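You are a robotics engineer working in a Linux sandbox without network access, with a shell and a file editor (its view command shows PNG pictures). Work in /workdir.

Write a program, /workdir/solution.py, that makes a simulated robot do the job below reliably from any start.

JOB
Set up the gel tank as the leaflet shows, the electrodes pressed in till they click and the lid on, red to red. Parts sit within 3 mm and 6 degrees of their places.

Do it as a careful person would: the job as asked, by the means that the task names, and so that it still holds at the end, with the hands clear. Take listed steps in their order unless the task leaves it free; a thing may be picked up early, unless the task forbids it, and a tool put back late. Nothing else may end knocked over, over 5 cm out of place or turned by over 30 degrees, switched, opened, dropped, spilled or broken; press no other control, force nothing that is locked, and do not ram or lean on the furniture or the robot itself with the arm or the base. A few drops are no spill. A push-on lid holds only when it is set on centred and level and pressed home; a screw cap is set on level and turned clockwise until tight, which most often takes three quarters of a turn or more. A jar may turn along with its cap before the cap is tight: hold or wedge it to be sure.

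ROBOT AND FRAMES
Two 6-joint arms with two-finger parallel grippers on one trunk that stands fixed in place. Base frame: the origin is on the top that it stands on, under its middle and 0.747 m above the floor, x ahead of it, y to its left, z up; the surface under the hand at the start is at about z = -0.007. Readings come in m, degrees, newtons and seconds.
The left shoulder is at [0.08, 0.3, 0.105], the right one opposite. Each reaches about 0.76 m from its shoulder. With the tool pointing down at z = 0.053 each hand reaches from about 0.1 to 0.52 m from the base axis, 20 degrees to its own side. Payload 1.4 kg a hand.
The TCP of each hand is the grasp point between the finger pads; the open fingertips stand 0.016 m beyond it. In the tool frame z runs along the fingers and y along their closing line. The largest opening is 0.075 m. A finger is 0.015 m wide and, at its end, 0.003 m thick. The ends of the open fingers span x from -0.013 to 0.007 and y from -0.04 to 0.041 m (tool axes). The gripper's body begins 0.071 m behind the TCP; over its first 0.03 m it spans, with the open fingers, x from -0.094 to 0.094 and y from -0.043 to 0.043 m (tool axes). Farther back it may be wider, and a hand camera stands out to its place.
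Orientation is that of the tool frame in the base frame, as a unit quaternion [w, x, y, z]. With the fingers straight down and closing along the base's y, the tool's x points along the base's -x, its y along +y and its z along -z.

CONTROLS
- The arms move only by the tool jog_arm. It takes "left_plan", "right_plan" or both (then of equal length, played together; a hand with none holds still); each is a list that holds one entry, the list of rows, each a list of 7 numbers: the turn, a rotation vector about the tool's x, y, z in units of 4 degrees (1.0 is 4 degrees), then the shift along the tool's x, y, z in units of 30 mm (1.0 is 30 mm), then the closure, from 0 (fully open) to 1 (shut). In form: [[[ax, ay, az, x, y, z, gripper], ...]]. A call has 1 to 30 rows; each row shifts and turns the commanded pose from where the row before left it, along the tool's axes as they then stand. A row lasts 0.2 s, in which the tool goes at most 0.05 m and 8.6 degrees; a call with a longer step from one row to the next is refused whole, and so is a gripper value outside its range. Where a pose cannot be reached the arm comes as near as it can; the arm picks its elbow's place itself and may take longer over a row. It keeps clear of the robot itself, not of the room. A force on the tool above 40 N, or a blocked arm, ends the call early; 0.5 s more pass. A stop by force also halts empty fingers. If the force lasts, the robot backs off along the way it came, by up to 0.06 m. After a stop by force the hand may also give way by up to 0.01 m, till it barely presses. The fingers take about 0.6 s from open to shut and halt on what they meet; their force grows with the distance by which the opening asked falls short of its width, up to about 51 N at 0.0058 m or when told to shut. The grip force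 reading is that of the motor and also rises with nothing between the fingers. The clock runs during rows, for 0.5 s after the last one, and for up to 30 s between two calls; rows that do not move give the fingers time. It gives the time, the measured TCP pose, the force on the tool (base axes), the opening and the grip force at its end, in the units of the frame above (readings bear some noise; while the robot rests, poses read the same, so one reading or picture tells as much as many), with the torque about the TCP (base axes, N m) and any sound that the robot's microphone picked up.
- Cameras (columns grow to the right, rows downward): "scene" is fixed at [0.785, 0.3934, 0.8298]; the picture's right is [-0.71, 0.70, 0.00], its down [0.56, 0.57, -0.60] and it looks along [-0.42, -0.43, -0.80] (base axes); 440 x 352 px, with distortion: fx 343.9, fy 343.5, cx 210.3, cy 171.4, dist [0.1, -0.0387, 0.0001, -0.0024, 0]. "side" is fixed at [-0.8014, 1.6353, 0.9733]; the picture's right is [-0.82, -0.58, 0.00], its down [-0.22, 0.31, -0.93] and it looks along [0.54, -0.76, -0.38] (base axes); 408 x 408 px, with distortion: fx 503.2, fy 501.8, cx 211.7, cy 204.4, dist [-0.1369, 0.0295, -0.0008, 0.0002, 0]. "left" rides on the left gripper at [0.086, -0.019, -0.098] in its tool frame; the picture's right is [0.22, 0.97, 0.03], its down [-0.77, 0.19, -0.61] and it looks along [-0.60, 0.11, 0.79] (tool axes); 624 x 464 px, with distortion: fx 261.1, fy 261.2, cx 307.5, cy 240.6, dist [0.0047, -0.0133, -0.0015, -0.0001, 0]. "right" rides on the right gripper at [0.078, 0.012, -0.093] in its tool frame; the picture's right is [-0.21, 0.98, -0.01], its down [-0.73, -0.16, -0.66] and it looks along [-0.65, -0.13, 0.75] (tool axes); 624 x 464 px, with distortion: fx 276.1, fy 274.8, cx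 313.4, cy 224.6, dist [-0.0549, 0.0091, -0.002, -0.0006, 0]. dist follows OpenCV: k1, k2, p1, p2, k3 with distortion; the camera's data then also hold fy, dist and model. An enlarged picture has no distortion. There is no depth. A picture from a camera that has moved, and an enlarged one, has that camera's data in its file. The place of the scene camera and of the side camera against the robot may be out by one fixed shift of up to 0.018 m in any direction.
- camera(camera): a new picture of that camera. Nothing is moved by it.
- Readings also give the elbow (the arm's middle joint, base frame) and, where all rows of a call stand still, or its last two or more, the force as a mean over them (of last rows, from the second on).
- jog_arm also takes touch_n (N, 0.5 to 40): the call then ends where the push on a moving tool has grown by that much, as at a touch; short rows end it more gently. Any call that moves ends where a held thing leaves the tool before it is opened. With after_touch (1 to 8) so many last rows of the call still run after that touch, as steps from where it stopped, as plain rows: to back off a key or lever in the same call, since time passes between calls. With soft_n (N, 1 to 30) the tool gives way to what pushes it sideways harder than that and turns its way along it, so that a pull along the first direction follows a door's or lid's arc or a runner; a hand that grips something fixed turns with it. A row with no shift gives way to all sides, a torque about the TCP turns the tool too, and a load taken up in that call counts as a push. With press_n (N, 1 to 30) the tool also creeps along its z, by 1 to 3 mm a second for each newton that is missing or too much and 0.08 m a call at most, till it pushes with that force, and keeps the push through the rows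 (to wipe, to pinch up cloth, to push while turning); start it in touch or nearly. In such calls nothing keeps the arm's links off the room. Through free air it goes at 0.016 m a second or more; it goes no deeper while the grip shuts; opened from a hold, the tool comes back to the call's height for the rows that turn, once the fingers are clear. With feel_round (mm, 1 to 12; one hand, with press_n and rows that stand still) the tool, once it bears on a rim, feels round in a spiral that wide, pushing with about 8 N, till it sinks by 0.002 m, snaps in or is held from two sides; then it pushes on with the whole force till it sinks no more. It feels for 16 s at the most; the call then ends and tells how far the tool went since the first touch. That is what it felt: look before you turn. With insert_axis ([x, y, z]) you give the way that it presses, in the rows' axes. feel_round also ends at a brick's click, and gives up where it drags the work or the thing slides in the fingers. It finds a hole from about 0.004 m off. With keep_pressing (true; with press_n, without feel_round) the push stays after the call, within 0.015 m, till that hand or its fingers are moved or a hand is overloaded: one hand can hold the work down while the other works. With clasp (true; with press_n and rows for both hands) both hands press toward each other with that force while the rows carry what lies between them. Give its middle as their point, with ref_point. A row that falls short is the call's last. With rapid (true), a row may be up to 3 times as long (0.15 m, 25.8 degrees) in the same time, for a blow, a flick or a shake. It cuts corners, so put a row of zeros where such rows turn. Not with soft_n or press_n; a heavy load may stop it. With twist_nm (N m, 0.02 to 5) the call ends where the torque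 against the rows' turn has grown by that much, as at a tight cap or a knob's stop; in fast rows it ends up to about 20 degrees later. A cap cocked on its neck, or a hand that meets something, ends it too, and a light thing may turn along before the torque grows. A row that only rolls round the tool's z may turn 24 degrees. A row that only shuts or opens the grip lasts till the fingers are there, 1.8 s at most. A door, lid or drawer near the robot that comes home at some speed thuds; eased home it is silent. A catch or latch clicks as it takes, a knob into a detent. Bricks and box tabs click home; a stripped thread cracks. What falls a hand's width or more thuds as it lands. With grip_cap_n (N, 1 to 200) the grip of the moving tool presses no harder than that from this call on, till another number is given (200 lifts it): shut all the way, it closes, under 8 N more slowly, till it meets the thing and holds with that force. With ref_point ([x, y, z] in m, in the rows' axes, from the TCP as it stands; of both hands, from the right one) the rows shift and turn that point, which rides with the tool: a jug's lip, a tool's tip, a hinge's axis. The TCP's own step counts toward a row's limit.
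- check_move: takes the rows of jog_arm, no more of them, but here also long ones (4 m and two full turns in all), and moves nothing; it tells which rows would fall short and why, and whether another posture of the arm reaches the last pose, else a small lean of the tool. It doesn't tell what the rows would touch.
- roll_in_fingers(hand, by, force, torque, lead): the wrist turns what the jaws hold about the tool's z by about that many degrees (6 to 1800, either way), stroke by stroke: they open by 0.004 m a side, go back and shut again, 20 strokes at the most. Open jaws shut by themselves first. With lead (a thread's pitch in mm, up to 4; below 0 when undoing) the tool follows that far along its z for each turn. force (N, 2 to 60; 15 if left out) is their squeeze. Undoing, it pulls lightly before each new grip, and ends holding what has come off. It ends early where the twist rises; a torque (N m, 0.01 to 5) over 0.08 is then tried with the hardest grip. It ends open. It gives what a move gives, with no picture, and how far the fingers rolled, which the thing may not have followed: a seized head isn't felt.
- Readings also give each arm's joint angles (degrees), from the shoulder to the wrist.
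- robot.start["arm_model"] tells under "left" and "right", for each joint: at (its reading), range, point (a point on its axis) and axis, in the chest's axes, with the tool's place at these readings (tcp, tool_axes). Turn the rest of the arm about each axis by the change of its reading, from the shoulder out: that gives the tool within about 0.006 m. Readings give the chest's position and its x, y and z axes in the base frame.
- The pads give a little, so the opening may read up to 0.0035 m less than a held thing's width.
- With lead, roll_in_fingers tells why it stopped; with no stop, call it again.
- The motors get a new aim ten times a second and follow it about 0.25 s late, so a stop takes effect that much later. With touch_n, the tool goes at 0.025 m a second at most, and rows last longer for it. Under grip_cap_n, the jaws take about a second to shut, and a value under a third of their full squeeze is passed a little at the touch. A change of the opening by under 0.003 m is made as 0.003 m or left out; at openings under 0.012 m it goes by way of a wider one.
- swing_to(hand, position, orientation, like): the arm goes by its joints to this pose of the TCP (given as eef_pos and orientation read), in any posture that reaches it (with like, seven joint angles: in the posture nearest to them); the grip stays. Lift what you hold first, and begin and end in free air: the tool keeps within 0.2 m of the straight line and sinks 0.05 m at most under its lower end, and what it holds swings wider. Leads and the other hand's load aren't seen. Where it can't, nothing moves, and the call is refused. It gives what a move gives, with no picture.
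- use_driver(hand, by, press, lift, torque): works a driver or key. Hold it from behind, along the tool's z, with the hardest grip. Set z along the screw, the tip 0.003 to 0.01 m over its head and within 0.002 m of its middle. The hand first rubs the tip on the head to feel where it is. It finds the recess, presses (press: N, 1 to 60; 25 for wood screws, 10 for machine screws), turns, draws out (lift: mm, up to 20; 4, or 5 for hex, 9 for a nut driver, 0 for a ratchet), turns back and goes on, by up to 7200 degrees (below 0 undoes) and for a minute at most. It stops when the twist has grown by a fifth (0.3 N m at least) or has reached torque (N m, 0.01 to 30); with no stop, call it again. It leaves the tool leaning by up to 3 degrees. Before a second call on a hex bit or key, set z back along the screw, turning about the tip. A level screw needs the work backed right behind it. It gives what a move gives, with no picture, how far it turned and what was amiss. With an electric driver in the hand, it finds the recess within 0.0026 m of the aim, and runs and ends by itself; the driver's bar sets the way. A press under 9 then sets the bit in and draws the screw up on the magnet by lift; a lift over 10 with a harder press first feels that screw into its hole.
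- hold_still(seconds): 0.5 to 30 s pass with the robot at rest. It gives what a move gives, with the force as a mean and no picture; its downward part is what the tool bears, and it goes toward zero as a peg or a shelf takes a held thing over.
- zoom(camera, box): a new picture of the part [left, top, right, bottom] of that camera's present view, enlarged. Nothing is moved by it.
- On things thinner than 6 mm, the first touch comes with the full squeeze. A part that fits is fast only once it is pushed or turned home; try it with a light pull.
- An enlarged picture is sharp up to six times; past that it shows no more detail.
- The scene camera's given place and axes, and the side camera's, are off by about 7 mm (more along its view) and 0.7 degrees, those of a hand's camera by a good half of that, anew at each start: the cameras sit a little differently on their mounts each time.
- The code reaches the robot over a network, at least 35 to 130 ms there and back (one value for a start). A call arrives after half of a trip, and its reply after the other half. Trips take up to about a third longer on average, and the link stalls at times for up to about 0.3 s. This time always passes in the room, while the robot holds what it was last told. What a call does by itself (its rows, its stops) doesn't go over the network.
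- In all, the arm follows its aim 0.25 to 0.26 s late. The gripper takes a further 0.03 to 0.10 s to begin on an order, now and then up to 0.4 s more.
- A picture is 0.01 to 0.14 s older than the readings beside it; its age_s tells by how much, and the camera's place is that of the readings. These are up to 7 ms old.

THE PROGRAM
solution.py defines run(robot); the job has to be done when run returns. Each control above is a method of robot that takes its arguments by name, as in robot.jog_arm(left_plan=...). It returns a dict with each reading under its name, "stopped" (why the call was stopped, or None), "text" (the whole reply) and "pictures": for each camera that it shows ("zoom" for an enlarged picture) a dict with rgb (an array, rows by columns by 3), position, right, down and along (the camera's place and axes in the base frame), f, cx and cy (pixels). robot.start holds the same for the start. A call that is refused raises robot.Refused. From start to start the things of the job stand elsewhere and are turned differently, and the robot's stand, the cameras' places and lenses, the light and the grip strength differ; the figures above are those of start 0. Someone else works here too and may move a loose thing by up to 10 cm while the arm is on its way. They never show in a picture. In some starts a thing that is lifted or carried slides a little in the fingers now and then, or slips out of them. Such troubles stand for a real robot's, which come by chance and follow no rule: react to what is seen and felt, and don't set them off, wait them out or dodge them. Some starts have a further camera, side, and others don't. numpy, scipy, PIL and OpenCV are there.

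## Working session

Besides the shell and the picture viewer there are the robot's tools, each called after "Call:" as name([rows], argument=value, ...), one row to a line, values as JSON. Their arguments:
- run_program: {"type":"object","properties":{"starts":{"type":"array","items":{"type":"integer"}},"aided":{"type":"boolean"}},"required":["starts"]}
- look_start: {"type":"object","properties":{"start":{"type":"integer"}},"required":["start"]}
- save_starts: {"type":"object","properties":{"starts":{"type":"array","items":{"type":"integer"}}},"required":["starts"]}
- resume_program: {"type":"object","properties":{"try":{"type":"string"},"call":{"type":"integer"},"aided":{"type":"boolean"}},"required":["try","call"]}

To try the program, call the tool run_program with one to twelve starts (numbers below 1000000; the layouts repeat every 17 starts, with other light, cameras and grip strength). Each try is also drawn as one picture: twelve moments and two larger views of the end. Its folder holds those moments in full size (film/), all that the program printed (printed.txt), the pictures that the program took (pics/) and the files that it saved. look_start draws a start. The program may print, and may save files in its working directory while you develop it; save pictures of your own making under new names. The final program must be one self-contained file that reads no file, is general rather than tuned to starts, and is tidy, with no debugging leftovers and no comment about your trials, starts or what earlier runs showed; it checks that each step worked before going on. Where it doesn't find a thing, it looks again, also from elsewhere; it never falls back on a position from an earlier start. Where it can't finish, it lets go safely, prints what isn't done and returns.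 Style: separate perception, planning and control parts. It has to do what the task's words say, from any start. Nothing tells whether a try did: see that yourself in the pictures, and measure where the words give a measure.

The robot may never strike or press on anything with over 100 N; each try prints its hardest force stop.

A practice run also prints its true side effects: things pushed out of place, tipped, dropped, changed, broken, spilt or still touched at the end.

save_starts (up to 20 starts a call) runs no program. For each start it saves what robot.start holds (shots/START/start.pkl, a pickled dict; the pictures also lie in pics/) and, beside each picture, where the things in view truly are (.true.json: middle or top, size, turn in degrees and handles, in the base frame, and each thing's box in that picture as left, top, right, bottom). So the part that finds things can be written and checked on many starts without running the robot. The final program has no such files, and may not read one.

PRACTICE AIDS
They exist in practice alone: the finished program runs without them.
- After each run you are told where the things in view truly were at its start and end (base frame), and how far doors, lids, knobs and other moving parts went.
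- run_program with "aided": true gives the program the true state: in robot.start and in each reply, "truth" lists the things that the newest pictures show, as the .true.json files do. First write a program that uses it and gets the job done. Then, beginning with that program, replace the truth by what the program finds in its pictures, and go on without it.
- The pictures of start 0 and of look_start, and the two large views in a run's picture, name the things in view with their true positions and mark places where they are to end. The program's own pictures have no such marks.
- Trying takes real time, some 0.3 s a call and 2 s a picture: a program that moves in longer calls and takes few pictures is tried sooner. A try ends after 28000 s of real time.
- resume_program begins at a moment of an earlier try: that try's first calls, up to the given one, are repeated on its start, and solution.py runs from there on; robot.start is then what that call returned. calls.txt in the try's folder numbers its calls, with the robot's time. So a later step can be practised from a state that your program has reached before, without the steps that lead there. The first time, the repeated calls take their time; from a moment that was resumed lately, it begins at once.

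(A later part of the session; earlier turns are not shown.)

```bash
cd /workdir && cat src/d_world.py
```

```text
# ==================================================================================================
# Perception: one belief about the things and the arms
# ==================================================================================================

class Belief:
    """A joint Gaussian over named vectors and poses, kept by an extended Kalman filter."""

    def __init__(self):
        self.mean, self.slots, self.covariance = {}, {}, np.zeros((0, 0))

    def __getitem__(self, key):
        return self.mean[key]

    @staticmethod
    def _plus(value, step):
        return value @ twist(step) if value.ndim == 2 else value + step

    @staticmethod
    def _minus(value, base):
        return between(base, value) if value.ndim == 2 else value - base

    def _linearise(self, function, keys):
        """The value of a function that reads these entries, and its derivative."""
        value, step = function(), 1e-6
        slope = np.zeros((len(self._minus(value, value)), len(self.covariance)))
        for key in keys:
            mean = self.mean[key]
            for slot, nudge in zip(self.slots[key], np.eye(len(self.slots[key])) * step):
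                self.mean[key] = self._plus(mean, nudge)
                slope[:, slot] = self._minus(function(), value) / step
            self.mean[key] = mean
        return value, slope

    def deviation(self, key):
        return np.sqrt(np.diag(self.covariance)[self.slots[key]])

    def predict(self, function, keys):
        value, slope = self._linearise(function, keys)
        return value, slope @ self.covariance @ slope.T

    def assign(self, key, function, keys, noise):
        """Makes an entry, new or old, a function of other entries plus noise."""
        if key not in self.slots:
            self.slots[key] = len(self.covariance) + np.arange(len(noise))
            self.covariance = block_diag(self.covariance, noise)
        value, slope = self._linearise(function, keys)
        change = np.eye(len(self.covariance))
        change[self.slots[key]] = slope
        self.mean[key], self.covariance = value, change @ self.covariance @ change.T
        self.loosen(key, noise)

    def put(self, key, value, noise):
        self.assign(key, lambda: np.array(value, float), [], noise)

    def loosen(self, key, noise):
        self.covariance[np.ix_(self.slots[key], self.slots[key])] += noise

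    def observe(self, error, keys, noise, gate=np.inf):
        """Takes in that error() is zero but for noise, unless that is over gate sigmas off."""
        before, step = dict(self.mean), np.zeros(len(self.covariance))
        for _ in range(2):
            value, slope = self._linearise(error, keys)
            surprise = slope @ step - value
            weighting = inv(slope @ self.covariance @ slope.T + noise)
            gain = self.covariance @ slope.T @ weighting
            step = gain @ surprise
            self.mean = {key: self._plus(mean, step[self.slots[key]]) for key, mean in before.items()}
        if surprise @ weighting @ surprise > gate ** 2:
            self.mean = before
            return False
        kept = np.eye(len(step)) - gain @ slope
        self.covariance = kept @ self.covariance @ kept.T + gain @ noise @ gain.T
        return True


def tool_reading(reply, side):
    w, x, y, z = reply[f"{side}_orientation"]
    return pose(Rotation.from_quat([x, y, z, w]).as_matrix(), reply[f"{side}_eef_pos"])


class Hand:
    """Where a hand and its camera truly are, given the readings and what is known of their errors:
    an offset in each joint, a fixed shift, the camera's seat, and play that changes with posture,
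    the more so the larger the shift is."""

    PLAY = spread(.8, .25)
    REST = np.radians([0, 25, 74, 81, 90, 0])

    def __init__(self, side, start, belief):
        self.side, self.belief = side, belief
        self.chain = Chain(start["arm_model"][side], np.array(start["chest position"]))
        self.keys = [(side, name) for name in ("offsets", "shift", "play", "mount")]
        self.offsets, self.shift, self.play, self.mount = self.keys
        self.joints = self.chain.inverse(tool_reading(start, side))
        self.opening = start[f"{side}_width"]
        self.first_picture = Picture(start["pictures"][side])
        self.read_mount = inv(tool_reading(start, side)) @ self.first_picture.place
        belief.put(self.offsets, np.zeros(6), np.diag(np.radians([.5, .4, .6, 3.5, 2.5, 2.5]) ** 2))
        belief.assign(self.shift, self._levelling_shift, [self.offsets], np.eye(3) * (2.5 * MM) ** 2)
        belief.put(self.play, np.zeros(6), self.PLAY)
        belief.put(self.mount, self.read_mount, spread(4.5, .3))
        self._find_fingers()

    def _levelling_shift(self):
        """Readings put the fingertips about right in the rest posture, whatever the offsets."""
        off = self.chain.forward(self.REST + self.belief[self.offsets])
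        return (self.chain.forward(self.REST) - off)[:3, 3]

    def _find_fingers(self):
        def fingers():
            return inv(self.belief[self.mount])
        for _ in range(2):
            guess, doubt = self.belief.predict(fingers, [self.mount])
            fit = fit_shape(self.first_picture, self.fingers(), guess, doubt + spread(.5, 0), [])
            if fit:
                self.belief.observe(lambda: between(fit.place, fingers()) - fit.pull, [self.mount],
                                    inv(fit.information) + spread(.3, .2))

    def fingers(self, scale=1):
        return finger_shape(round(self.opening / MM), round(scale, 2))

    @lru_cache(None)
    def hull(self, opening):
        """The whole hand with its camera and wrist, with the fingers so many millimetres apart."""
        camera = apply(self.read_mount, block(22, 22, (-25, 2)) * MM) / MM
        return Shape([*finger_shape(opening).drawing, *PALM.drawing,
                      ("black", camera), ("black", block(45, 45, (-220, -110)))])

    def seems_snagged(self, picture):
        """Whether the picture shows something of a strong colour right against a fingertip."""
        tips = apply(inv(self.belief[self.mount]), block(4, self.opening / MM / 2, (14, 19)) * MM)
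        _, saturation, brightness = picture.hsv[picture.index(picture.project(tips))].T
        return ((saturation > .35) & (brightness > .2)).any()

    def take_reading(self, reply):
        joints = self.chain.inverse(tool_reading(reply, self.side))
        kept = np.exp(-norm(joints - self.joints) / (60 * DEG) - .005)
        drift = np.r_[.2 * self.belief[self.shift], 0, 0, 0]
        self.belief.assign(self.play, lambda: self.belief[self.play] * kept, [self.play],
                           (self.PLAY + np.outer(drift, drift)) * (1 - kept ** 2))
        self.joints, self.opening = joints, reply[f"{self.side}_width"]

    def tool(self, joints=None):
        """The true pose of the tool, now or at other joint readings."""
        joints, play = self.joints if joints is None else joints, self.belief[self.play]
        plain = self.chain.forward(joints + self.belief[self.offsets])
        return shift(self.belief[self.shift] + play[:3]) @ plain @ turn(play[3:])

    def camera(self):
        return self.tool() @ self.belief[self.mount]

    def joints_for(self, tool):
        """The joint readings at which the tool truly has this pose."""
        play = self.belief[self.play]
        plain = shift(-self.belief[self.shift] - play[:3]) @ tool @ turn(-play[3:])
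        return self.chain.inverse(plain) - self.belief[self.offsets]

    def margin(self, tool):
        """How far inside the arm's limits a pose is; below zero if it is out of reach."""
        joints = self.joints_for(tool)
        offsets, doubt = self.belief[self.offsets], 2 * self.belief.deviation(self.offsets)
        return np.min([self.chain.margin(joints + off) for off in (0, offsets - doubt, offsets + doubt)], 0)


class World:
    """Where the things are. The pose of a held thing is kept against the hand that holds it."""

    def __init__(self, start):
        self.belief = Belief()
        self.belief.put("scale", [.97], np.eye(1) * .04 ** 2)
        self.belief.put("table", [0.], np.eye(1) * (7 * MM) ** 2)
        self.hands = {side: Hand(side, start, self.belief) for side in SIDES}
        self.things = make_kit()
        self.tank = self.things["tank"]
        self.last_seen = {}
        for thing in self.things.values():
            self.belief.put(thing, np.eye(4), spread(1000, 180))

    @property
    def scale(self):
        return self.belief["scale"][0]

    @property
    def table(self):
        return self.belief["table"][0]

    def state(self, thing):
        """All that looking for a thing may change."""
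        return dict(self.belief.mean), self.belief.covariance.copy(), dict(vars(thing))

    def restore(self, thing, state):
        mean, covariance, record = state
        self.belief.mean, self.belief.covariance = dict(mean), covariance.copy()
        vars(thing).update(record)

    def loose(self):
        return [thing for thing in self.things.values() if not thing.seated]

    def known(self):
        return [thing for thing in self.loose() if thing.sightings]

    def whereabouts(self):
        """The poses of the loose things that have been seen; of the lost ones, where they were last."""
        lost = {thing: place for thing, place in self.last_seen.items() if not thing.seated}
        return {**lost, **{thing: self.place(thing) for thing in self.known()}}

    def load(self, hand):
        return next((thing for thing in self.things.values() if thing.holder is hand), None)

    def keys(self, thing):
        """The belief's entries that a thing's pose depends on."""
        return [thing, *(thing.holder.keys if thing.holder else [])]

    @staticmethod
    def frame(holder):
        return holder.tool() if holder else np.eye(4)

    def place(self, thing):
        return self.frame(thing.holder) @ self.belief[thing]

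    def corners(self, thing, place=None):
        return apply(self.place(thing) if place is None else place, thing.shape.corners * self.scale)

    def hand_over(self, thing, holder, noise):
        """Lets a thing ride with another holder from where it is now."""
        former, keys = thing.holder, self.keys(thing)
        thing.holder = holder
        self.belief.assign(thing, lambda: inv(self.frame(holder)) @ self.frame(former) @ self.belief[thing],
                           {*keys, *self.keys(thing)}, noise)

    def clamp(self, thing, hand, tab):
        """Notes that the fingers have shut on a tab, which centres it and turns it square to them."""
        self.hand_over(thing, hand, spread(1 + tab.closing, 2 - tab.closing))

        def askew():
            middle = apply(self.belief[thing], tab.middle * MM * self.scale)
            return np.r_[middle[1], (self.belief[thing][:3, :3] @ tab.closing)[::2]]
        self.belief.observe(askew, [thing], np.diag([.4 * MM, .5 * DEG, .5 * DEG]) ** 2)

    def leave_in_tank(self, thing, seat):
        """Notes that a thing was let go in its seat (millimetres, in the tank's axes)."""
        thing.holder, thing.misses = None, 0
        self.belief.assign(thing, lambda: self.place(self.tank) @ shift(seat * MM * self.scale),
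                           [self.tank, "scale"], spread(.5, .6))

    def join(self, thing, seat):
        """Makes a seated thing a part of the tank's model."""
        tank, thing.seated = self.tank, True
        tank.shape = Shape(tank.shape.drawing + [(paint, corners + seat) for paint, corners in thing.shape.drawing])
        if "electrode" in thing.name:
            tank.marks.update({colour: points + seat for colour, points in thing.marks.items()})

    def doubt(self, thing, millimetres, degrees):
        """Allows for a thing having been shifted and turned on the table."""
        upright = inv(block_diag(*[self.place(thing)[:3, :3]] * 2))
        self.belief.loosen(thing, upright @ spread(millimetres * (X + Y), degrees * Z) @ upright.T)

    def forget(self, thing):
        if thing.sightings > 1:
            self.last_seen[thing] = self.place(thing)
        thing.holder, thing.sightings = None, 0

    def seen_from(self, hand, thing):
        """Where the thing's model has to be, in the camera's axes, to look like the thing."""
        return rescaled(inv(hand.camera()) @ self.place(thing), 1 / self.scale)

    def expect(self, hand, thing):
        return self.belief.predict(lambda: self.seen_from(hand, thing),
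                                   {"scale", *hand.keys, *self.keys(thing)})

    def box(self, hand, picture, thing):
        """The top left and bottom right corner of the thing in a picture."""
        pixels = picture.project(apply(self.seen_from(hand, thing), thing.shape.corners))
        return np.array([pixels.min(0), pixels.max(0)])

    def screens(self, hand, picture, thing):
        """The shapes that may hide a thing or lie behind it."""
        hands = [(shape, rescaled(inv(hand.camera()) @ each.tool(), 1 / self.scale))
                 for each in self.hands.values() if each in (hand, thing.holder)
                 for shape in (each.fingers(self.scale), PALM)]
        low, high = self.box(hand, picture, thing)
        boxes = [(other, self.box(hand, picture, other)) for other in self.known() if other is not thing]
        return hands + [(other.shape, self.seen_from(hand, other))
                        for other, box in boxes if (box[0] < high).all() and (box[1] > low).all()]

    def showing(self, hand, picture, thing, points):
        """The pixels of those points of a thing that nothing else should hide."""
        points = apply(self.seen_from(hand, thing), points)
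        pixels = picture.project(points)
        return pixels[picture.holds(pixels) & (transparency(self.screens(hand, picture, thing), points) > .4)]

    def exposure(self, hand, picture, thing):
        """The share of a thing that should show in a picture."""
        points = thing.shape.samples.point[::5]
        return len(self.showing(hand, picture, thing, points)) / len(points)

    def exposure_from(self, tool, hand, thing):
        """The share of a thing that would show with the hand in this pose."""
        present, hand.joints = hand.joints, hand.joints_for(tool)
        share = self.exposure(hand, hand.first_picture, thing)
        hand.joints = present
        return share

    def lacks_colour(self, hand, picture, thing):
        """Whether marks of a thing that are in plain view fail to have their colour. Grey is
        left out, as bare metal may look anything from black to white."""
        marks = [(colour, self.showing(hand, picture, thing, points * MM))
                 for colour, points in thing.marks.items() if colour != "grey"]
        return any(len(pixels) > 3 and picture.is_coloured(colour, pixels).mean() < .2 for colour, pixels in marks)

    def take_in(self, hand, thing, fit, gate=6):
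        """Corrects the belief by a fit. The farther off a thing is, the less its distance counts."""
        ray = fit.place[:3, 3] @ fit.place[:3, :3]
        farness = max(1, norm(ray) / .2) ** 2
        noise = inv(fit.information) * 2 + spread(.15 * farness, .12 * farness)
        noise[:3, :3] += np.outer(ray, ray) * (.1 * ray @ ray) ** 2
        return self.belief.observe(lambda: between(fit.place, self.seen_from(hand, thing)) - fit.pull,
                                   {"scale", *hand.keys, *self.keys(thing)}, noise, gate)

    def convincing(self, thing, fit, caution=0):
        return fit is not None and fit.quality > thing.least_quality + caution + 3 / fit.extent

    def track(self, hand, picture, thing):
        """Looks for a thing about where it should be, and tells whether it is there."""
        exposure = self.exposure(hand, picture, thing)
        if exposure < .2:
            return False
        guess, doubt = self.expect(hand, thing)
        fit = fit_shape(picture, thing.shape, guess, doubt + spread(.3, .2), self.screens(hand, picture, thing))
        if fit is None:
            return False
        before = self.state(thing)
        if self.convincing(thing, fit) and self.take_in(hand, thing, fit) \
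                and (self.convincing(thing, fit, .2) or not self.lacks_colour(hand, picture, thing)):
            thing.misses, viewpoint = 0, hand.camera()[:3, 3]
            if norm(viewpoint - thing.last_viewpoint) > 35 * MM:
                thing.sightings, thing.last_viewpoint = thing.sightings + 1, viewpoint
            return True
        self.restore(thing, before)
        thing.misses += exposure > .4 if thing.sightings == 1 else exposure > .7 and fit.extent > 45
        return False

    def suppose(self, thing, place, tumbled):
        """Starts the belief about a thing anew: it is near this pose, on the table unless tumbled."""
        height, tilt = (.3, .15) if thing is self.tank else (15, 15) if tumbled else (4, 2)
        axes = block_diag(place[:3, :3], place[:3, :3])
        level = self.table
        thing.holder, thing.sightings, thing.misses = None, 1, 0
        self.belief.assign(thing, lambda: shift((self.table - level) * Z) @ place, ["table"],
                           axes.T @ spread((50, 50, height), (tilt, tilt, 20)) @ axes)

    def others(self, thing):
        """The shapes and poses of the things that stand around, all measured in the kit's scale."""
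        return [(other.shape, rescaled(self.place(other), 1 / self.scale))
                for other in self.known() if other is not thing and not other.holder]

    def is_vacant(self, thing, places):
        """For each pose on the table, whether the thing would stand clear of all others there."""
        middle = (thing.shape.low + thing.shape.high) / 2 * [1, 1, .8]
        probes = apply(places, middle + np.outer(np.linspace(-.8, .8, 9), thing.shape.high * Y))
        vacant = np.ones(len(places), bool)
        for shape, place in self.others(thing):
            inside = apply(inv(place), probes)
            vacant &= ~((inside > shape.low - 2 * MM) & (inside < shape.high + 2 * MM)).all(-1).any(-1)
        return vacant

    def is_possible(self, thing, tumbled):
        """Whether there is room for a thing where it is believed to be. Tumbled, it may lie on others."""
        own = rescaled(self.place(thing), 1 / self.scale)
        if not tumbled:
            return self.is_vacant(thing, own[None])[0]
        points = apply(own, thing.shape.samples.point)
        return all((shape.gaps(apply(inv(place), points)) < MM).mean() < .3 for shape, place in self.others(thing))

    def try_place(self, hand, picture, thing, place, tumbled):
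        """Supposes a thing to be about at this pose, and tells how well the picture bears that out."""
        self.suppose(thing, place, tumbled)
        guess, doubt = self.expect(hand, thing)
        ray = unit(guess[:3, 3] @ guess[:3, :3])
        aim = block_diag((np.eye(3) - np.outer(ray, ray)) / (4 * MM) ** 2, np.eye(3) / ((4 + 4 * tumbled) * DEG) ** 2)
        fit = fit_shape(picture, thing.shape, guess, inv(inv(doubt) + aim), self.screens(hand, picture, thing))
        if self.convincing(thing, fit, .07 * (thing.is_drab + tumbled)) \
                and colour_match(picture, thing, fit.place) > .35 and self.take_in(hand, thing, fit, gate=4.5) \
                and self.exposure(hand, picture, thing) > .5 and self.is_possible(thing, tumbled):
            return fit.quality - 3 / fit.extent - .03 * tumbled
        return 0

    def guesses(self, hand, picture, thing, stray):
        """Poses in which the picture may show a thing, and whether it is tumbled in each. Given how
        far a part may have strayed from where it was lost, it may also lie anyhow, and on other things."""
        camera, shape, table = rescaled(hand.camera(), 1 / self.scale), thing.shape, self.table / self.scale
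        eye, lines = camera[:3, 3], unit(picture.rays(picture.segments)) @ camera[:3, :3].T
        lines = lines[(lines[..., 2] < -.55).all(1)]

        def nearby(places):
            if stray and thing in self.last_seen:
                places = places[norm(places[:, :2, 3] * self.scale - self.last_seen[thing][:2, 3], axis=1) < stray]
            return inv(camera) @ places
        upright = poses_on_lines(lines, eye, shape, shift(table * Z))
        rankings = [best_matches(picture, thing, nearby(upright[self.is_vacant(thing, upright)]), 4000)]
        if thing.tabs and stray:
            rolls = (0, 25, 50, 72, 90, 108, 135) if thing.is_thin else (0, -18, 18)
            restings = [shape.resting(rot(slope * DEG * X) @ rot(roll * DEG * Y), table + height * MM)
                        for roll in rolls for slope in (0, -18, 18, -40, 40) for height in (0, 14, 30, 50, 70)]
            tumbled = np.concatenate([nearby(poses_on_lines(lines, eye, shape, resting)) for resting in restings])
            rankings.append(improved_matches(picture, thing, tumbled))
        return [(rescaled(camera @ guess, self.scale), bool(kind))
                for kind, ranking in enumerate(rankings) for guess in distinct(*ranking, 8)]

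    def detect(self, hand, picture, thing, stray=0):
        """Looks for a thing all over a picture, and tells whether it is there."""
        best_score = 0
        best = before = self.state(thing)
        for place, tumbled in self.guesses(hand, picture, thing, stray):
            score = self.try_place(hand, picture, thing, place, tumbled)
            if score > best_score:
                thing.last_viewpoint = hand.camera()[:3, 3]
                best_score, best = score, self.state(thing)
            self.restore(thing, before)
        self.restore(thing, best)
        return best_score > 0

    def follow(self, hand, picture):
        """Follows the known things in a picture, forgets those that are gone, returns those it shows.
        If most of them are amiss at once, it is the belief as a whole that is too sure of itself."""
        misses = {thing: thing.misses for thing in self.known()}
        seen = {thing for thing in misses if self.track(hand, picture, thing)}
        missed = [thing for thing in misses if thing.misses > misses[thing]]
        if len(missed) > max(2, len(seen)):
            self.belief.covariance *= 6
            seen |= {thing for thing in missed if self.track(hand, picture, thing)}
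        for thing in missed:
            if not thing.holder and thing.misses > min(thing.sightings, 3):
                self.forget(thing)
        return seen
```

```bash
cd /workdir && cat src/f_planning.py
```

```text
# ==================================================================================================
# Planning
# ==================================================================================================

FINGERTIP = 15 * MM
SAFE_MARGIN = 3 * DEG
CARRY_HEIGHT = 100 * MM
PARKING_HEIGHT = 250 * MM
HALF_TURN = turn(np.pi * Z)
# A hand that takes a part over comes straight from so many millimetres off, with this gap to each finger.
MEETING_DISTANCE, MEETING_GAP = 90, 8 * MM


class Setback(Exception):
    """Something went wrong in a way that another try may mend."""


class Defeat(Exception):
    """The job can't be finished."""


@dataclass
class Step:
    """A part, its seat in the tank, the height over the seat at which it may first touch,
    the height under which it counts as in, the pushes (newtons) that press it home, and whether it
    has to click. Lengths are in millimetres."""

    thing: Thing
    seat: np.ndarray
    entry: float
    slack: float = 6.5
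    pushes: tuple = ()
    clicks: bool = False


def assembly_steps(things, combs):
    """The leaflet's steps, given the combs' colours from the black end to the red end."""
    return [
        *[Step(things[f"{colour} electrode"], x * X + 13.5 * Z, 37, slack=12, pushes=(14, 22, 29, 35), clicks=True)
          for colour, x in (("red", 91.8), ("black", -91.8))],
        Step(things["tray"], 25.6 * Z, 25, slack=4.5),
        Step(things["first gate"], -57.6 * X + 25.6 * Z, 25),
        Step(things["second gate"], 57.6 * X + 25.6 * Z, 25),
        *[Step(things[f"{colour} comb"], x * X + 32.5 * Z, 10) for colour, x in zip(combs, (-30, 0, 30))],
        Step(things["lid"], 43.8 * Z, 11, slack=3.5, pushes=(14,)),
    ]


@dataclass
class Grip:
    """A hand, the tool's pose in the part's axes, the tab that it takes, what it costs to lean or
    to grip off centre, and the opening to come with."""

    hand: Hand
    tool: np.ndarray
    tab: Tab
    cost: float = 0
    opening: float = 0

    def at(self, place, distance=0):
        """The tool's pose with the part at this place, so many millimetres before it takes hold."""
        return place @ shift(-distance * MM * self.tab.way) @ self.tool

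    def hull(self, gap):
        """The hand's shape with each finger that far off the tab."""
        return self.hand.hull(round(self.tab.thickness + 2 * gap / MM))


def raised(place, height):
    return shift(height * Z) @ place


def pointing_down(position, heading):
    return shift(position) @ turn(heading * Z) @ turn(np.pi * Y)


def within_reach(hand, tool):
    """The pose, leant outwards as little as the arm needs to reach it, or as suits it best."""
    axis = unit(np.cross(tool[:3, 3] - hand.chain.foot, Z))
    leans = np.arange(0, 46) * DEG
    leant = pose(about(axis, leans) @ tool[:3, :3], tool[:3, 3])
    return leant[np.argmax(np.minimum(hand.margin(leant), SAFE_MARGIN) - leans / 10)]


def straight_line(start, end, step, angle=5 * DEG):
    """Poses along the straight way, without the start."""
    change = between(start, end)
    count = int(max(norm(change[:3]) / step, norm(change[3:]) / angle)) + 1
    return [start @ twist(change * (i + 1) / count) for i in range(count)]


class Planner:
    """Chooses grips, places to change grip at, viewpoints and ways from what the world holds."""

    def __init__(self, world):
        self.world = world
        self.vacated = {}
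        self.failed_tabs = []

    @cached_property
    def board(self):
        """The pose of the racks, which is that of the tank before the first part is taken."""
        return self.world.place(self.world.tank)

    # ---- Grips ----

    def seat(self, step, turned=False):
        place = self.world.place(self.world.tank) @ shift(step.seat * MM * self.world.scale)
        return place @ HALF_TURN if turned else place

    def grips(self, tabs):
        """Every way to take a part by one of these tabs."""
        grips = []
        for tab, sense in itertools.product(tabs, BOTH):
            level = np.transpose([np.cross(sense * tab.closing, tab.way), sense * tab.closing, tab.way])
            for slide, lean in itertools.product(tab.slides, range(-30, 31, 6)):
                tips = (tab.top + slide * level[:, 0] + tab.depth * tab.way) * MM * self.world.scale
                tool = pose(level @ rot(lean * DEG * Y), tips) @ shift((2 * MM, 0, -FINGERTIP))
                cost = (lean / 15) ** 2 + abs(slide) / 16 + 8 * self.failed_tabs.count(tab)
                grips += [Grip(hand, tool, tab, cost) for hand in self.world.hands.values()]
        return grips

    def room(self, grip, thing, place, gap):
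        """The least distance from the table or the other things to the hand, with the part at this
        place and each finger that far off its tab."""
        world = self.world
        points = apply(grip.at(place), grip.hull(gap).samples.point)
        obstacles = [(other.shape, at) for other, at in world.whereabouts().items() if other is not thing]
        gaps = [shape.gaps(apply(inv(at), points) / world.scale).min() for shape, at in [(RACKS, self.board), *obstacles]]
        ground = min(world.table, world.corners(thing, place)[:, 2].min())
        return min([points[:, 2].min() - ground + 6 * MM * (grip.tab in thing.rims), *gaps])

    def fit_opening(self, grip, thing):
        """Sets the opening that leaves the fingers the most leeway, and returns that leeway."""
        place = self.world.place(thing)
        leeway, gap = max((min(gap, self.room(grip, thing, place, gap)), gap)
                          for gap in np.array([2, 3, 4, 5, 7]) * MM)
        grip.opening = grip.tab.thickness * self.world.scale * MM + 2 * gap
        return leeway

    @staticmethod
    def tightness(leeway):
        return (6 * MM / (leeway + 1.5 * MM)) ** 2 if leeway > -MM else np.inf

    @staticmethod
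    def strain(grip, places, rise=30 * MM, least=SAFE_MARGIN):
        """What it costs the arm to hold the part at each place and above it; infinite out of reach."""
        margin = np.minimum(*(grip.hand.margin(raised(places, height) @ grip.tool) for height in (0, rise)))
        distance = norm(places[..., :3, 3] - grip.hand.chain.foot, axis=-1)
        return np.where(margin > least, (8 * DEG / np.maximum(margin, DEG)) ** 2 + 2 * distance, np.inf)

    def best_seat(self, step, grip, least=SAFE_MARGIN):
        """What it costs to seat a part in this grip, and whether it goes in turned end for end."""
        options = []
        for turned in (False, True)[:1 + step.thing.reversible]:
            seat = self.seat(step, turned)
            cost = self.strain(grip, seat, (step.entry + 8) * MM, least)
            if np.isfinite(cost):
                cost += self.tightness(self.room(grip, step.thing, seat, 2 * MM))
            options.append((cost, turned))
        return min(options)

    def resting_places(self, thing):
        """Free poses on the table amid the places where the kit has stood, and how cramped each is."""
        world, cell = self.world, 2 * MM
        standing = {other: world.corners(other, at) for other, at in world.whereabouts().items() if not other.holder}
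        ground = np.concatenate([*standing.values(), *self.vacated.values()])
        low, high = ground.min(0) - .2, ground.max(0) + .2

        def cells(points):
            return np.rint((points - low)[..., :2] / cell).astype(np.int32)

        def paint(points, value, border):
            outline = cv2.convexHull(cells(points))
            cv2.fillConvexPoly(free, outline, value)
            cv2.polylines(free, [outline], True, value, 1 + round(2 * border / cell))
        free = np.zeros(cells(high)[::-1], np.uint8)
        paint(ground, 1, 30 * MM)
        for other, corners in standing.items():
            if other is not thing:
                paint(corners, 0, 0)
        for post in RACKS.solids:
            paint(apply(self.board, post * world.scale), 0, 2 * MM)
        clearance = cv2.distanceTransform(free, cv2.DIST_L2, 5) * cell
        x, y, yaw = np.reshape(np.meshgrid(*(np.arange(low[k] + .2, high[k] - .2, 10 * MM) for k in (0, 1)),
                                           np.arange(0, 360, 15) * DEG), (3, -1))
        places = pose(about(Z, yaw + bearing(world.place(world.tank)[:3, 0])), np.c_[x, y, 0 * x + world.table])
        sole = np.array(list(itertools.product(np.linspace(-1, 1, 9), np.linspace(-1, 1, 5), [0])))
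        column, row = cells(apply(places, sole * thing.shape.high * world.scale)).T
        room = clearance[row, column].min(0)
        chosen = np.flatnonzero(room > 7 * MM)
        chosen = np.random.default_rng(0).permutation(chosen)[:1500]
        return places[chosen], (10 * MM / room[chosen]) ** 2 + 30 * abs(x[chosen] - ground[:, 0].mean())

    def costs_to_go(self, step, grips, places, penalties):
        """What is left to pay from holding a part in each grip, and from its resting at each place,
        if it may be put down and taken anew on its way to the seat."""
        holding = np.array([self.best_seat(step, grip)[0] for grip in grips])
        strains = np.array([self.strain(grip, places) for grip in grips])
        for _ in range(2):
            resting = 12 + penalties + (strains.T + holding + [grip.cost for grip in grips]).min(1)
            holding = np.minimum(holding, (strains + resting).min(1, initial=np.inf))
        return holding, resting

    def priced_grips(self, step):
        """All grips of a part, each with what it costs from there on. From a grip on a rim or an end
        the part has to be passed to the other hand, and mostly back."""
        thing, proper = step.thing, self.grips(step.thing.tabs)
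        costs = self.costs_to_go(step, proper, *self.resting_places(thing))[0] + [grip.cost for grip in proper]
        priced = list(zip(costs, proper))
        for tabs in (thing.ends, thing.rims):
            onward = {hand: 8 + min(cost for cost, grip in priced if grip.hand is not hand)
                      for hand in self.world.hands.values()}
            priced += [(onward[grip.hand] + grip.cost, grip) for grip in self.grips(tabs)]
        return priced

    def next_grip(self, step):
        """The grip with which to begin a part's way to its seat; None if there is none."""
        thing, place = step.thing, self.world.place(step.thing)
        options = [(cost + self.strain(grip, place) + 10 * slant, grip) for cost, grip in self.priced_grips(step)
                   if (slant := 1 + place[2, :3] @ grip.tab.way) < .45]
        best, choice = np.inf, None
        for cost, grip in sorted(options, key=lambda option: option[0]):
            if cost >= best:
                break
            cost += self.tightness(self.fit_opening(grip, thing))
            if cost < best:
                best, choice = cost, grip
        return choice

    def awkwardness(self, grip, places):
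        """What it costs to meet the other hand with the part at each place in the air. The hand has
        to clear the kit, and should come from behind and from its own side."""
        hand, tools = grip.hand, grip.at(places)
        margin = np.minimum(hand.margin(tools), hand.margin(grip.at(places, MEETING_DISTANCE)))
        corners = apply(tools, grip.hull(0).corners)
        inward = -tools[:, 1, 2] * np.sign(hand.chain.foot[1])
        possible = (margin > 2 * SAFE_MARGIN) & (corners[..., 2].min(1) > self.clear_height() + 20 * MM)
        possible &= (inward > .2) & (tools[:, 0, 2] > -.1) & (tools[:, 2, 2] < .1)
        return np.where(possible, (15 * DEG / np.maximum(margin, DEG)) ** 2 + 1 - inward, np.inf)

    def meeting(self, step, held):
        """The grip in which the other hand should take a part over, and the part's pose for that."""
        random = np.random.default_rng(0)
        places = pose(Rotation.random(30000, 0).as_matrix(), random.uniform((.26, -.08, .18), (.36, .06, .28), (30000, 3)))
        giving = self.awkwardness(held, places)
        places, giving = places[np.isfinite(giving)], giving[np.isfinite(giving)]
        best, choice = np.inf, None
        for cost, grip in sorted(self.priced_grips(step), key=lambda option: option[0]):
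            if cost < best and grip.hand is not held.hand and grip.tab not in step.thing.rims:
                taker, giver, across = grip.hull(MEETING_GAP), held.hull(5 * MM), inv(held.tool) @ grip.tool
                gap = min(giver.gaps(apply(across, taker.samples.point)).min(),
                          taker.gaps(apply(inv(across), giver.samples.point)).min())
                costs = cost + 3 * self.tightness(gap - 4 * MM) + giving + self.awkwardness(grip, places)
                if costs.min() < best:
                    best, choice = costs.min(), (grip, places[costs.argmin()])
        if choice is None:
            raise Setback("the hands can't pass it between them")
        return choice

    def stopover(self, step, grip):
        """Where to put down a part that is held in this grip, so as to take it anew."""
        thing = step.thing
        places, penalties = self.resting_places(thing)
        _, costs = self.costs_to_go(step, self.grips(thing.tabs), places, penalties)
        if grip.tab not in thing.tabs:
            places = places @ thing.shape.resting(rot(np.cross(Z, grip.tab.way) * np.pi / 2))
        costs = np.minimum(costs, 1e3 + penalties) + self.strain(grip, places, least=DEG)
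        costs += 3 * norm(places[:, :3, 3] - self.world.place(thing)[:3, 3], axis=1)
        for k in np.argsort(costs)[:100]:
            if np.isfinite(costs[k]) and self.room(grip, thing, places[k], 5 * MM) > 2 * MM:
                return places[k]
        raise Setback("there is no free place to put it down")

    # ---- Ways ----

    def lowest_point(self, hand, tool):
        """The height of the lowest point of the hand and its load in this pose."""
        load = self.world.load(hand)
        carried = [self.world.corners(load, self.world.belief[load])] if load else []
        return apply(tool, np.concatenate([hand.fingers().corners, PALM.corners, *carried]))[:, 2].min()

    def clear_height(self):
        """A height that clears the whole kit."""
        return self.world.table + max(CARRY_HEIGHT, self.world.tank.shape.high[2] + 15 * MM)

    def aloft(self, hand, tool):
        """A reachable pose over this one in which the hand and its load clear the whole kit."""
        for _ in range(3):
            tool = within_reach(hand, raised(tool, max(0, self.clear_height() - self.lowest_point(hand, tool))))
        return tool

    def way(self, hand, goal):
        """Poses that lead up, across in an arc of the joints, and down to the goal. While it turns
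        the lid, the hand draws back and rises, so that the lid's ends keep off what stands around."""
        start = hand.tool()
        first, last = self.aloft(hand, start), self.aloft(hand, goal)
        joints, change = hand.joints_for(first), hand.joints_for(last) - hand.joints_for(first)
        count = int(max(abs(change[:3]).max() / (3.5 * DEG), abs(change[3:]).max() / (5.5 * DEG))) + 1
        swing = min(1, norm(between(first, last)[3:]) / 2) * (self.world.things["lid"].holder is hand)
        arc = []
        for share in np.arange(1, count + 1) / count:
            detour = shift(np.array([-.06, 0, .015]) * swing * np.sin(share * np.pi))
            arc.append(self.aloft(hand, detour @ hand.tool(joints + change * share)))
        poses = straight_line(start, first, 20 * MM) + arc + straight_line(last, goal, 20 * MM)
        return [tool for tool in poses[:-1] if hand.margin(tool) > 0] + [goal]

    # ---- Viewpoints ----

    def lookout(self, side, spot, turned=0):
        """A hand with the pose from which it sees the table about a spot."""
        hand = self.world.hands[side]
        outward = np.r_[spot, 0] - hand.chain.foot
        position = hand.chain.foot + unit(outward) * np.clip(norm(outward), .19, .5) + (self.clear_height() + .04) * Z
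        return hand, within_reach(hand, pointing_down(position, bearing(outward) / 2 + turned))

    def lookouts_for(self, thing):
        """Lookouts about the place where a thing was seen last."""
        for offset in ((-20, 0), (-20, -55), (-20, 55), (35, -30), (35, 30), (-95, -35), (-95, 35), (0, -110), (0, 110)):
            spot = self.world.whereabouts()[thing][:2, 3]
            yield self.lookout("left" if spot[1] > 0 else "right", spot + np.array(offset) * MM)

    def lookouts(self):
        """Lookouts on a grid about the tank or, till that is found, ahead of the robot."""
        world = self.world
        grid = [(ahead, left) for ahead, row in ((0, (0, -.13, -.26)), (.12, (-.26, -.13, 0)), (0, (.13,)),
                                                 (.12, (.13, -.39)), (0, (-.39, .24)), (.12, (.24,))) for left in row]
        for turned, offset in itertools.product(np.radians([0, 40, -40]), np.array(grid)):
            spot = offset + (world.place(world.tank)[:2, 3] if world.tank.sightings else (.25, -.1))
            yield self.lookout("left" if offset[1] > 0 and spot[1] > -.05 else "right", spot, turned)

    def reading_poses(self):
        """Hands with poses from which their cameras look ahead at what stands behind the kit."""
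        for lean, (side, y) in itertools.product((35, 50, 28), (("left", .25), ("left", .12), ("right", -.1),
                                                                ("left", .38), ("right", -.3))):
            yield self.world.hands[side], pointing_down((.35, y, PARKING_HEIGHT - .02), 0) @ turn(-lean * DEG * Y)

    def beside(self, hand, tool, attempt):
        """A pose over this one and to its side, from which the fingers don't hide what is below it.
        The first try looks from the side of the tank."""
        way = np.sign((self.world.place(self.world.tank) - tool)[:3, 3] @ tool[:3, 1] + 5 * MM) * (-1) ** attempt
        poses = [self.aloft(hand, tool @ shift(offset * way * MM * Y)) for offset in (40, -40, 20, -20, 0)]
        return max(poses, key=lambda candidate: min(hand.margin(candidate), 2 * DEG))

    def over_tank(self, hand, tool, attempt):
        """A pose over this one, shifted nearer or farther as little as lets the tank show past the load.
        Later tries take the next best."""
        def merit(offset):
            exposure = self.world.exposure_from(poses[offset], hand, self.world.tank)
            return min(exposure, .45) - abs(offset) / 1000 - (hand.margin(poses[offset]) < DEG)
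        poses = {offset: self.aloft(hand, shift(offset * MM * X) @ tool) for offset in (0, 40, -40, 75, -75, 110)}
        return poses[sorted(poses, key=merit, reverse=True)[attempt % 3]]

    def parking(self, hand):
        """A pose out of the other arm's way, high over the table."""
        return within_reach(hand, pointing_down(hand.chain.foot + (.22, 0, PARKING_HEIGHT), 0))
```

```bash
cd /workdir && cat src/g_control.py
```

```text
# ==================================================================================================
# Control
# ==================================================================================================

class Arm:
    """Moves one arm to true poses. The command is led beyond the joints' friction in the way that
    each has to turn; whatever else keeps the joints off their command is learnt as a bias."""

    FRICTION = np.radians([.22, .22, .28, .2, .25, .25])
    STIFFNESS = np.array([80, 80, 80, 10, 10, 10])
    WIDEST = 75 * MM

    def __init__(self, robot, hand):
        self.robot, self.hand = robot, hand
        self.aim = hand.joints
        self.lead, self.bias = np.zeros(6), np.zeros(6)
        self.opening = self.WIDEST
        self.reply = robot.start
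        self.clicked = False

    def _rows(self, aims):
        closure = np.clip(1 - self.opening / self.WIDEST, 0, 1)
        rows, at = [], self.hand.chain.forward(self.aim)
        for aim in aims:
            for tool in straight_line(at, self.hand.chain.forward(aim), 45 * MM, 8 * DEG):
                step, at = between(at, tool), tool
                rows.append([*step[3:] / (4 * DEG), *step[:3] / (30 * MM), closure])
        return np.array(rows).tolist()

    def _send(self, rows):
        self.reply = self.robot.jog_arm(**{f"{self.hand.side}_plan": [rows]})
        self.hand.take_reading(self.reply)
        self.clicked |= any(sound in str(self.reply.get("heard")) for sound in ("snap", "click"))
        if self.reply["stopped"]:
            self.aim = self.hand.joints
            raise Setback(self.reply["stopped"])

    def _play(self, aims):
        """Commands these joint angles in turn."""
        rows, self.aim = self._rows(aims), aims[-1]
        for first in range(0, len(rows), 30):
            self._send(rows[first:first + 30])

    def is_held_back(self):
        """Whether more force than friction accounts for keeps the tool well off its command."""
        lag = (self.hand.tool(self.aim) - self.hand.tool())[:3, 3]
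        return norm(self.reply[f"{self.hand.side}_wrist_force"]) > 11 and norm(lag) > 6 * MM

    def follow(self, poses, touching=False):
        aims, at = [], self.hand.joints
        for joints in map(self.hand.joints_for, poses):
            self.lead = np.clip(self.lead + 3 * (joints - at), -self.FRICTION, self.FRICTION)
            aims.append(joints + self.lead + self.bias)
            at = joints
        self._play(aims + aims[-1:])
        lag = self.aim - self.hand.joints
        self.lead = np.clip(lag - self.bias, -self.FRICTION, self.FRICTION)
        if not touching:
            if self.is_held_back():
                self.bias = np.zeros(6)
                self.relax()
                raise Setback("the hand met something")
            self.bias = np.clip(lag - self.lead, -3 * DEG, 3 * DEG)
            self.aim = self.hand.joints + self.lead + self.bias

    def glide(self, goal, step=12 * MM, touching=False):
        self.follow(straight_line(self.hand.tool(), goal, step), touching)

    def lower(self, goal):
        """Goes to a goal gently, and tells by how much something kept the tool short of it."""
        way = unit((goal - self.hand.tool())[:3, 3])
        self.glide(goal, 4 * MM, touching=True)
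        return (goal - self.hand.tool())[:3, 3] @ way

    def lift(self, height):
        self.glide(raised(self.hand.tool(), height), 8 * MM)

    def is_at(self, goal, tolerance):
        """Whether the tool is within the tolerance sideways, and nearly so in height and angle."""
        error = between(goal, self.hand.tool())
        sideways = goal[:3, :3] @ (error[:3] + np.cross(error[3:], 30 * MM * Z))
        return norm(sideways * [1, 1, .35]) < tolerance and norm(error[3:]) * 70 * MM < tolerance

    def settle(self, goal, tolerance=.6 * MM):
        for _ in range(6):
            if self.is_at(goal, tolerance):
                break
            self.glide(goal)
            tolerance *= 1.1

    def set_opening(self, opening):
        self.opening = opening
        self._play([self.aim] * 3)

    def wriggle(self, way):
        """Briskly rolls the shut fingers to and fro, spreads them, and rolls back."""
        strokes = ((way, 1), (-way, 1), (-way, 1), (0, 0), (way, 0))
        self._send([[0, 0, 5 * roll, 0, 0, 0, closure] for roll, closure in strokes for _ in range(5)])

    def relax(self):
        """Stops pushing on whatever the tool touches."""
        self.lead = np.zeros(6)
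        self._play(list(np.linspace(self.aim, self.hand.joints + self.bias, 4)[1:]))

    def press(self, point, force):
        """Pushes straight down at a point of the load, by commanding each joint as far beyond
        where it is as its share of that force takes."""
        hand = self.hand
        held = apply(inv(hand.tool()), point)
        levers = np.array([apply(hand.tool(hand.joints + 1e-6 * joint), held)[2] - point[2] for joint in np.eye(6)])
        aim = hand.joints + self.bias - force * levers * 1e6 / self.STIFFNESS
        aim = np.clip(aim, hand.chain.low + DEG, hand.chain.high - DEG)
        self._play([*np.linspace(self.aim, aim, 6)[1:], aim])


class Watch:
    """Moves the hands about and looks through their cameras."""

    def __init__(self, robot):
        self.robot = robot
        self.world = World(robot.start)
        self.planner = Planner(self.world)
        self.arms = {hand: Arm(robot, hand) for hand in self.world.hands.values()}
        self.parked = set()
        self.picture = None

    def rise(self):
        """Takes the hands straight up from where they start, once no cloth hangs on their fingers."""
        for hand, arm in self.arms.items():
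            arm.glide(within_reach(hand, raised(hand.tool(), 30 * MM)))
            for way in BOTH * 5:
                if not hand.seems_snagged(self.photograph(hand)):
                    break
                arm.wriggle(-way)
            arm.glide(within_reach(hand, raised(hand.tool(), PARKING_HEIGHT - hand.tool()[2, 3])))

    def park(self, hand):
        if hand not in self.parked:
            self.arms[hand].follow(self.planner.way(hand, self.planner.parking(hand)))
            self.parked.add(hand)

    def travel(self, hand, goal):
        for other in self.arms:
            if other is not hand:
                self.park(other)
        self.parked.discard(hand)
        self.arms[hand].follow(self.planner.way(hand, goal))

    def photograph(self, hand):
        self.picture = Picture(self.robot.camera(camera=hand.side)["pictures"][hand.side])
        return self.picture

    def enlarge(self, hand, middle, share):
        """A new picture of that share of the last picture's width and height, about a pixel."""
        half = share * self.picture.size / 2
        middle = np.clip(middle, half, self.picture.size - half)
        box = np.r_[middle - half, middle + half].astype(int).tolist()
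        data = self.robot.zoom(camera=hand.side, box=box)["pictures"]["zoom"]
        return Picture(data, self.picture.white_in(data["rgb"], box))

    def look(self, hand, sought=(), stray=0):
        """Takes a picture, follows the known things in it, and seeks those not yet seen twice."""
        world = self.world
        seen = world.follow(hand, self.photograph(hand))
        for thing in sorted(world.loose(), key=lambda thing: thing.sightings):
            if thing.sightings < 2 and thing not in seen:
                before = world.state(thing)
                if world.detect(hand, self.picture, thing, stray * (thing in sought)) and self.look_closely(hand, thing):
                    seen.add(thing)
                else:
                    world.restore(thing, before)
        return seen

    def look_closely(self, hand, *things):
        """Enlarges the part of the last picture that shows these things; returns those it finds."""
        world, whole = self.world, self.picture
        boxes = np.concatenate([world.box(hand, whole, thing) for thing in things])
        low, high = np.clip([boxes.min(0) - 10, boxes.max(0) + 10], 0, whole.size)
        picture = self.enlarge(hand, (low + high) / 2, max(.25, *(high - low) / whole.size))
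        return {thing for thing in things if thing.sightings and world.track(hand, picture, thing)}

    def inspect(self, hand, *things):
        """Looks at things in a whole picture and in an enlarged one; returns all that either shows."""
        return self.look(hand) | self.look_closely(hand, *things)

    def search(self, things, lookouts, stray=0):
        """Looks from one place after another till each of the things has been seen twice."""
        world = self.world
        for hand, tool in lookouts:
            if all(thing.sightings > 1 for thing in things):
                break
            if world.load(hand) is world.things["lid"]:
                continue
            if not world.load(hand):
                self.arms[hand].opening = Arm.WIDEST
            self.travel(hand, self.planner.aloft(hand, tool))
            self.look(hand, things, stray)

    def find(self, thing):
        """Searches for a thing about where it was lost, and failing that all over the table."""
        if thing in self.world.last_seen:
            self.search([thing], self.planner.lookouts_for(thing), stray=.17)
        self.search([thing], self.planner.lookouts(), stray=1)
        if thing.sightings < 2:
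            raise Defeat(f"the {thing.name} is nowhere to be seen")

    def confirm(self, hand, thing, millimetres, degrees):
        """Makes sure that a thing on the table is still about where it was."""
        world = self.world
        before = world.place(thing)
        world.doubt(thing, millimetres, degrees)
        seen = self.look(hand)
        if not (self.look_closely(hand, thing) or thing in seen and thing.misses < thing.sightings // 2):
            world.forget(thing)
            raise Setback(f"the {thing.name} isn't where it was")
        if norm(world.corners(thing) - world.corners(thing, before), axis=1).max() > 20 * MM:
            raise Setback(f"the {thing.name} has moved")

    def read_leaflet(self):
        """The order of the combs in the leaflet's largest drawing of them."""
        for hand, tool in self.planner.reading_poses():
            self.travel(hand, tool)
            size = self.photograph(hand).size
            tiles = [self.enlarge(hand, size * (across, .3), .5) for across in (.25, .5, .75)]
            drawings = [drawing for tile in tiles for drawing in drawn_combs(self.world, hand, tile)]
            if drawings:
                return max(drawings)[1]
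        raise Defeat("the leaflet can't be read")


class Assembly(Watch):
    """Carries out the steps, looking before and after each move that matters."""

    TRIES = 12
    # Where to aim next (millimetres along and across the tank) while a part lands on an edge.
    NUDGES = [(0, 0), (1.5, 0), (-1.5, 0), (0, 1.5), (0, -1.5)]

    def __init__(self, robot):
        super().__init__(robot)
        self.tab = None

    def present_grip(self, thing):
        return Grip(thing.holder, inv(self.world.belief[thing]), self.tab)

    def check_hold(self, thing):
        """Makes sure that the fingers are as far apart as the part's tab is thick."""
        if thing.holder.opening < self.tab.thickness * MM / 3:
            self.world.forget(thing)
            raise Setback("the fingers are empty")

    def find_in_hand(self, thing):
        """Looks how a part lies in the fingers, allowing more and more for its having slid."""
        hand, closing = thing.holder, self.tab.closing
        self.check_hold(thing)
        for slide in (1.5, 6):
            self.world.belief.loosen(thing, spread(slide * (1.1 - closing), slide * (.1 + 1.5 * closing)))
            if thing in self.inspect(hand, thing):
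                return
        raise Setback("it can't be made out in the fingers")

    def grasp(self, thing, grip):
        """Slides the fingers over a tab and shuts them. On a rim they go on down to what it lies on."""
        world, hand, arm, tab = self.world, grip.hand, self.arms[grip.hand], grip.tab
        self.planner.failed_tabs.append(tab)
        arm.settle(grip.at(world.place(thing), tab.depth + 3))
        if arm.lower(grip.at(world.place(thing), -4 * (tab in thing.rims))) > 7 * MM:
            arm.glide(grip.at(world.place(thing), tab.depth + 10))
            raise Setback("the fingers landed on something")
        if tab not in thing.rims:
            arm.settle(grip.at(world.place(thing)), MM)
        self.planner.vacated.setdefault(thing, world.corners(thing))
        arm.set_opening(0)
        if abs(hand.opening + MM - tab.thickness * MM * world.scale) > 2 * MM + .06 * hand.opening:
            arm.set_opening(grip.opening)
            arm.glide(grip.at(world.place(thing), tab.depth + 10))
            if not thing.holder:
                world.forget(thing)
            raise Setback("the fingers missed it")
        self.tab = self.planner.failed_tabs.pop()
        world.clamp(thing, hand, tab)

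    def take(self, thing, grip, attempt):
        world, planner, hand, arm = self.world, self.planner, grip.hand, self.arms[grip.hand]
        arm.opening = grip.opening
        self.travel(hand, planner.beside(hand, grip.at(world.place(thing), 28), attempt))
        self.confirm(hand, thing, 4, 4)
        arm.glide(planner.aloft(hand, grip.at(world.place(thing), 28)))
        arm.settle(grip.at(world.place(thing), 28), 1.5 * MM)
        self.confirm(hand, thing, .5, .5)
        if planner.fit_opening(grip, thing) < -MM:
            raise Setback("there is no room for the fingers")
        arm.opening = grip.opening
        self.grasp(thing, grip)
        arm.lift(30 * MM)
        self.find_in_hand(thing)

    def pass_on(self, step):
        """Has the other hand take a part over in the air."""
        world, thing, held = self.world, step.thing, self.present_grip(step.thing)
        grip, place = self.planner.meeting(step, held)
        giver, taker = self.arms[held.hand], self.arms[grip.hand]
        self.travel(held.hand, held.at(place))
        self.find_in_hand(thing)
        taker.opening = grip.opening = grip.tab.thickness * MM + 2 * MEETING_GAP
        self.parked.discard(grip.hand)
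        taker.follow(self.planner.way(grip.hand, grip.at(world.place(thing), MEETING_DISTANCE)))
        seen = self.inspect(grip.hand, thing)
        taker.settle(grip.at(world.place(thing), 30), 1.5 * MM)
        if thing not in seen | self.inspect(grip.hand, thing):
            raise Setback("the other hand doesn't see it")
        self.grasp(thing, grip)
        self.release(giver)
        giver.glide(held.at(world.place(thing), MEETING_DISTANCE))
        self.park(held.hand)
        self.find_in_hand(thing)

    def release(self, arm):
        arm.relax()
        arm.set_opening(arm.hand.opening + 9 * MM)

    def put_down(self, thing, place):
        world, hand, arm = self.world, thing.holder, self.arms[thing.holder]

        def above(height):
            return raised(place, height * MM) @ inv(world.belief[thing])
        self.travel(hand, above(25))
        self.find_in_hand(thing)
        arm.settle(above(10), 1.5 * MM)
        for height in (-4, -8, -12):
            if arm.lower(above(height)) > 3 * MM:
                break
        self.release(arm)
        world.hand_over(thing, None, spread(2, 2))
        arm.lift(30 * MM)

    def line_up(self, step, above):
        """Brings a held part to rest just over its seat, guided by the hand's camera."""
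        hand, arm = step.thing.holder, self.arms[step.thing.holder]
        arm.settle(above(step.entry + 5), 1.2 * MM)
        for _ in range(3):
            if step.thing not in self.inspect(hand, step.thing, self.world.tank):
                self.find_in_hand(step.thing)
            if arm.is_at(above(step.entry + 4), .7 * MM):
                break
            arm.settle(above(step.entry + 4))

    def goes_home(self, step, seat, above):
        """Lowers a part into its seat, presses it if it needs that, and tells whether it is home."""
        thing, arm = step.thing, self.arms[step.thing.holder]
        arm.clicked = False
        if step.entry > 15 and arm.lower(above(step.entry - 10)) > 4.5 * MM:
            return False
        arm.lower(above(-3))
        self.check_hold(thing)
        if self.world.place(thing)[2, 3] - seat[2, 3] > step.slack * MM:
            return False
        for force in step.pushes:
            if not arm.clicked:
                arm.press(self.world.place(thing)[:3, 3], force)
        return arm.clicked or not step.clicks

    def seat(self, step, attempt):
        world, planner, thing = self.world, self.planner, step.thing
        hand, arm = thing.holder, self.arms[thing.holder]
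        _, turned = planner.best_seat(step, self.present_grip(thing), 0)

        def above(height, nudge=(0, 0)):
            return planner.seat(step, turned) @ shift(np.r_[nudge, height] * MM) @ inv(world.belief[thing])
        self.travel(hand, planner.over_tank(hand, above(step.entry), attempt))
        world.doubt(world.tank, 3, 1.5)
        self.find_in_hand(thing)
        self.confirm(hand, world.tank, .5, .3)
        arm.glide(planner.aloft(hand, above(step.entry)))
        for nudge in self.NUDGES:
            self.line_up(step, partial(above, nudge=nudge))
            home = self.goes_home(step, planner.seat(step, turned), partial(above, nudge=nudge))
            world.doubt(world.tank, 1, .5)
            if home:
                break
            arm.relax()
            arm.lift((above(step.entry + 5) - hand.tool())[2, 3])
            self.find_in_hand(thing)
        else:
            raise Setback("it doesn't go into its seat")
        self.release(arm)
        world.leave_in_tank(thing, step.seat)
        arm.lift(35 * MM)
        self.check_seated(hand, thing)
        world.join(thing, step.seat)

    def check_seated(self, hand, thing):
        """Makes sure, from above or else from either side, that a part has stayed in its seat."""
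        views = [self.planner.beside(hand, hand.tool(), attempt) for attempt in range(2)]
        while thing not in self.inspect(hand, thing):
            if not views:
                self.world.forget(thing)
                raise Setback("it didn't stay in its seat")
            thing.misses = 0
            self.travel(hand, views.pop())

    def complete(self, step):
        """Brings a part to its seat, by way of the table where one grip won't do."""
        thing, planner = step.thing, self.planner
        for attempt in range(self.TRIES):
            try:
                self.find(self.world.tank)
                if not thing.holder:
                    self.find(thing)
                    grip = planner.next_grip(step)
                    if grip is None:
                        self.world.forget(thing)
                        raise Setback("no arm can take it to its seat from where it seems to be")
                    self.take(thing, grip, attempt)
                grip = self.present_grip(thing)
                if grip.tab not in thing.tabs:
                    self.pass_on(step)
                elif np.isfinite(planner.best_seat(step, grip, 0)[0]):
                    self.seat(step, attempt)
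                else:
                    self.put_down(thing, planner.stopover(step, grip))
            except Setback as setback:
                print(f"Trouble with the {thing.name}: {setback}.")
                self.recover(thing)
            if thing.seated:
                return
        raise Defeat(f"the {thing.name} could not be seated")

    def recover(self, thing):
        """After a setback, finds out whether the part is still in the fingers."""
        if thing.holder:
            with suppress(Setback):
                self.arms[thing.holder].relax()
                self.check_hold(thing)

    def withdraw(self, step):
        """Sets down what a hand still holds, and takes both hands clear."""
        for _, hand in itertools.product(range(2), self.arms):
            with suppress(Setback, self.robot.Refused):
                if self.world.load(hand):
                    self.put_down(step.thing, self.planner.stopover(step, self.present_grip(step.thing)))
                self.park(hand)

    def run(self):
        things, step = self.world.things, None
        try:
            self.rise()
            self.search(things.values(), itertools.islice(self.planner.lookouts(), 12))
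            for step in assembly_steps(things, self.read_leaflet()):
                self.complete(step)
        except (Defeat, Setback, self.robot.Refused) as reason:
            missing = [thing.name for thing in self.world.loose() if thing.tabs]
            print(f"Not done, because {reason}. Not in place: {', '.join(missing)}.")
        self.withdraw(step)


def run(robot):
    Assembly(robot).run()
```

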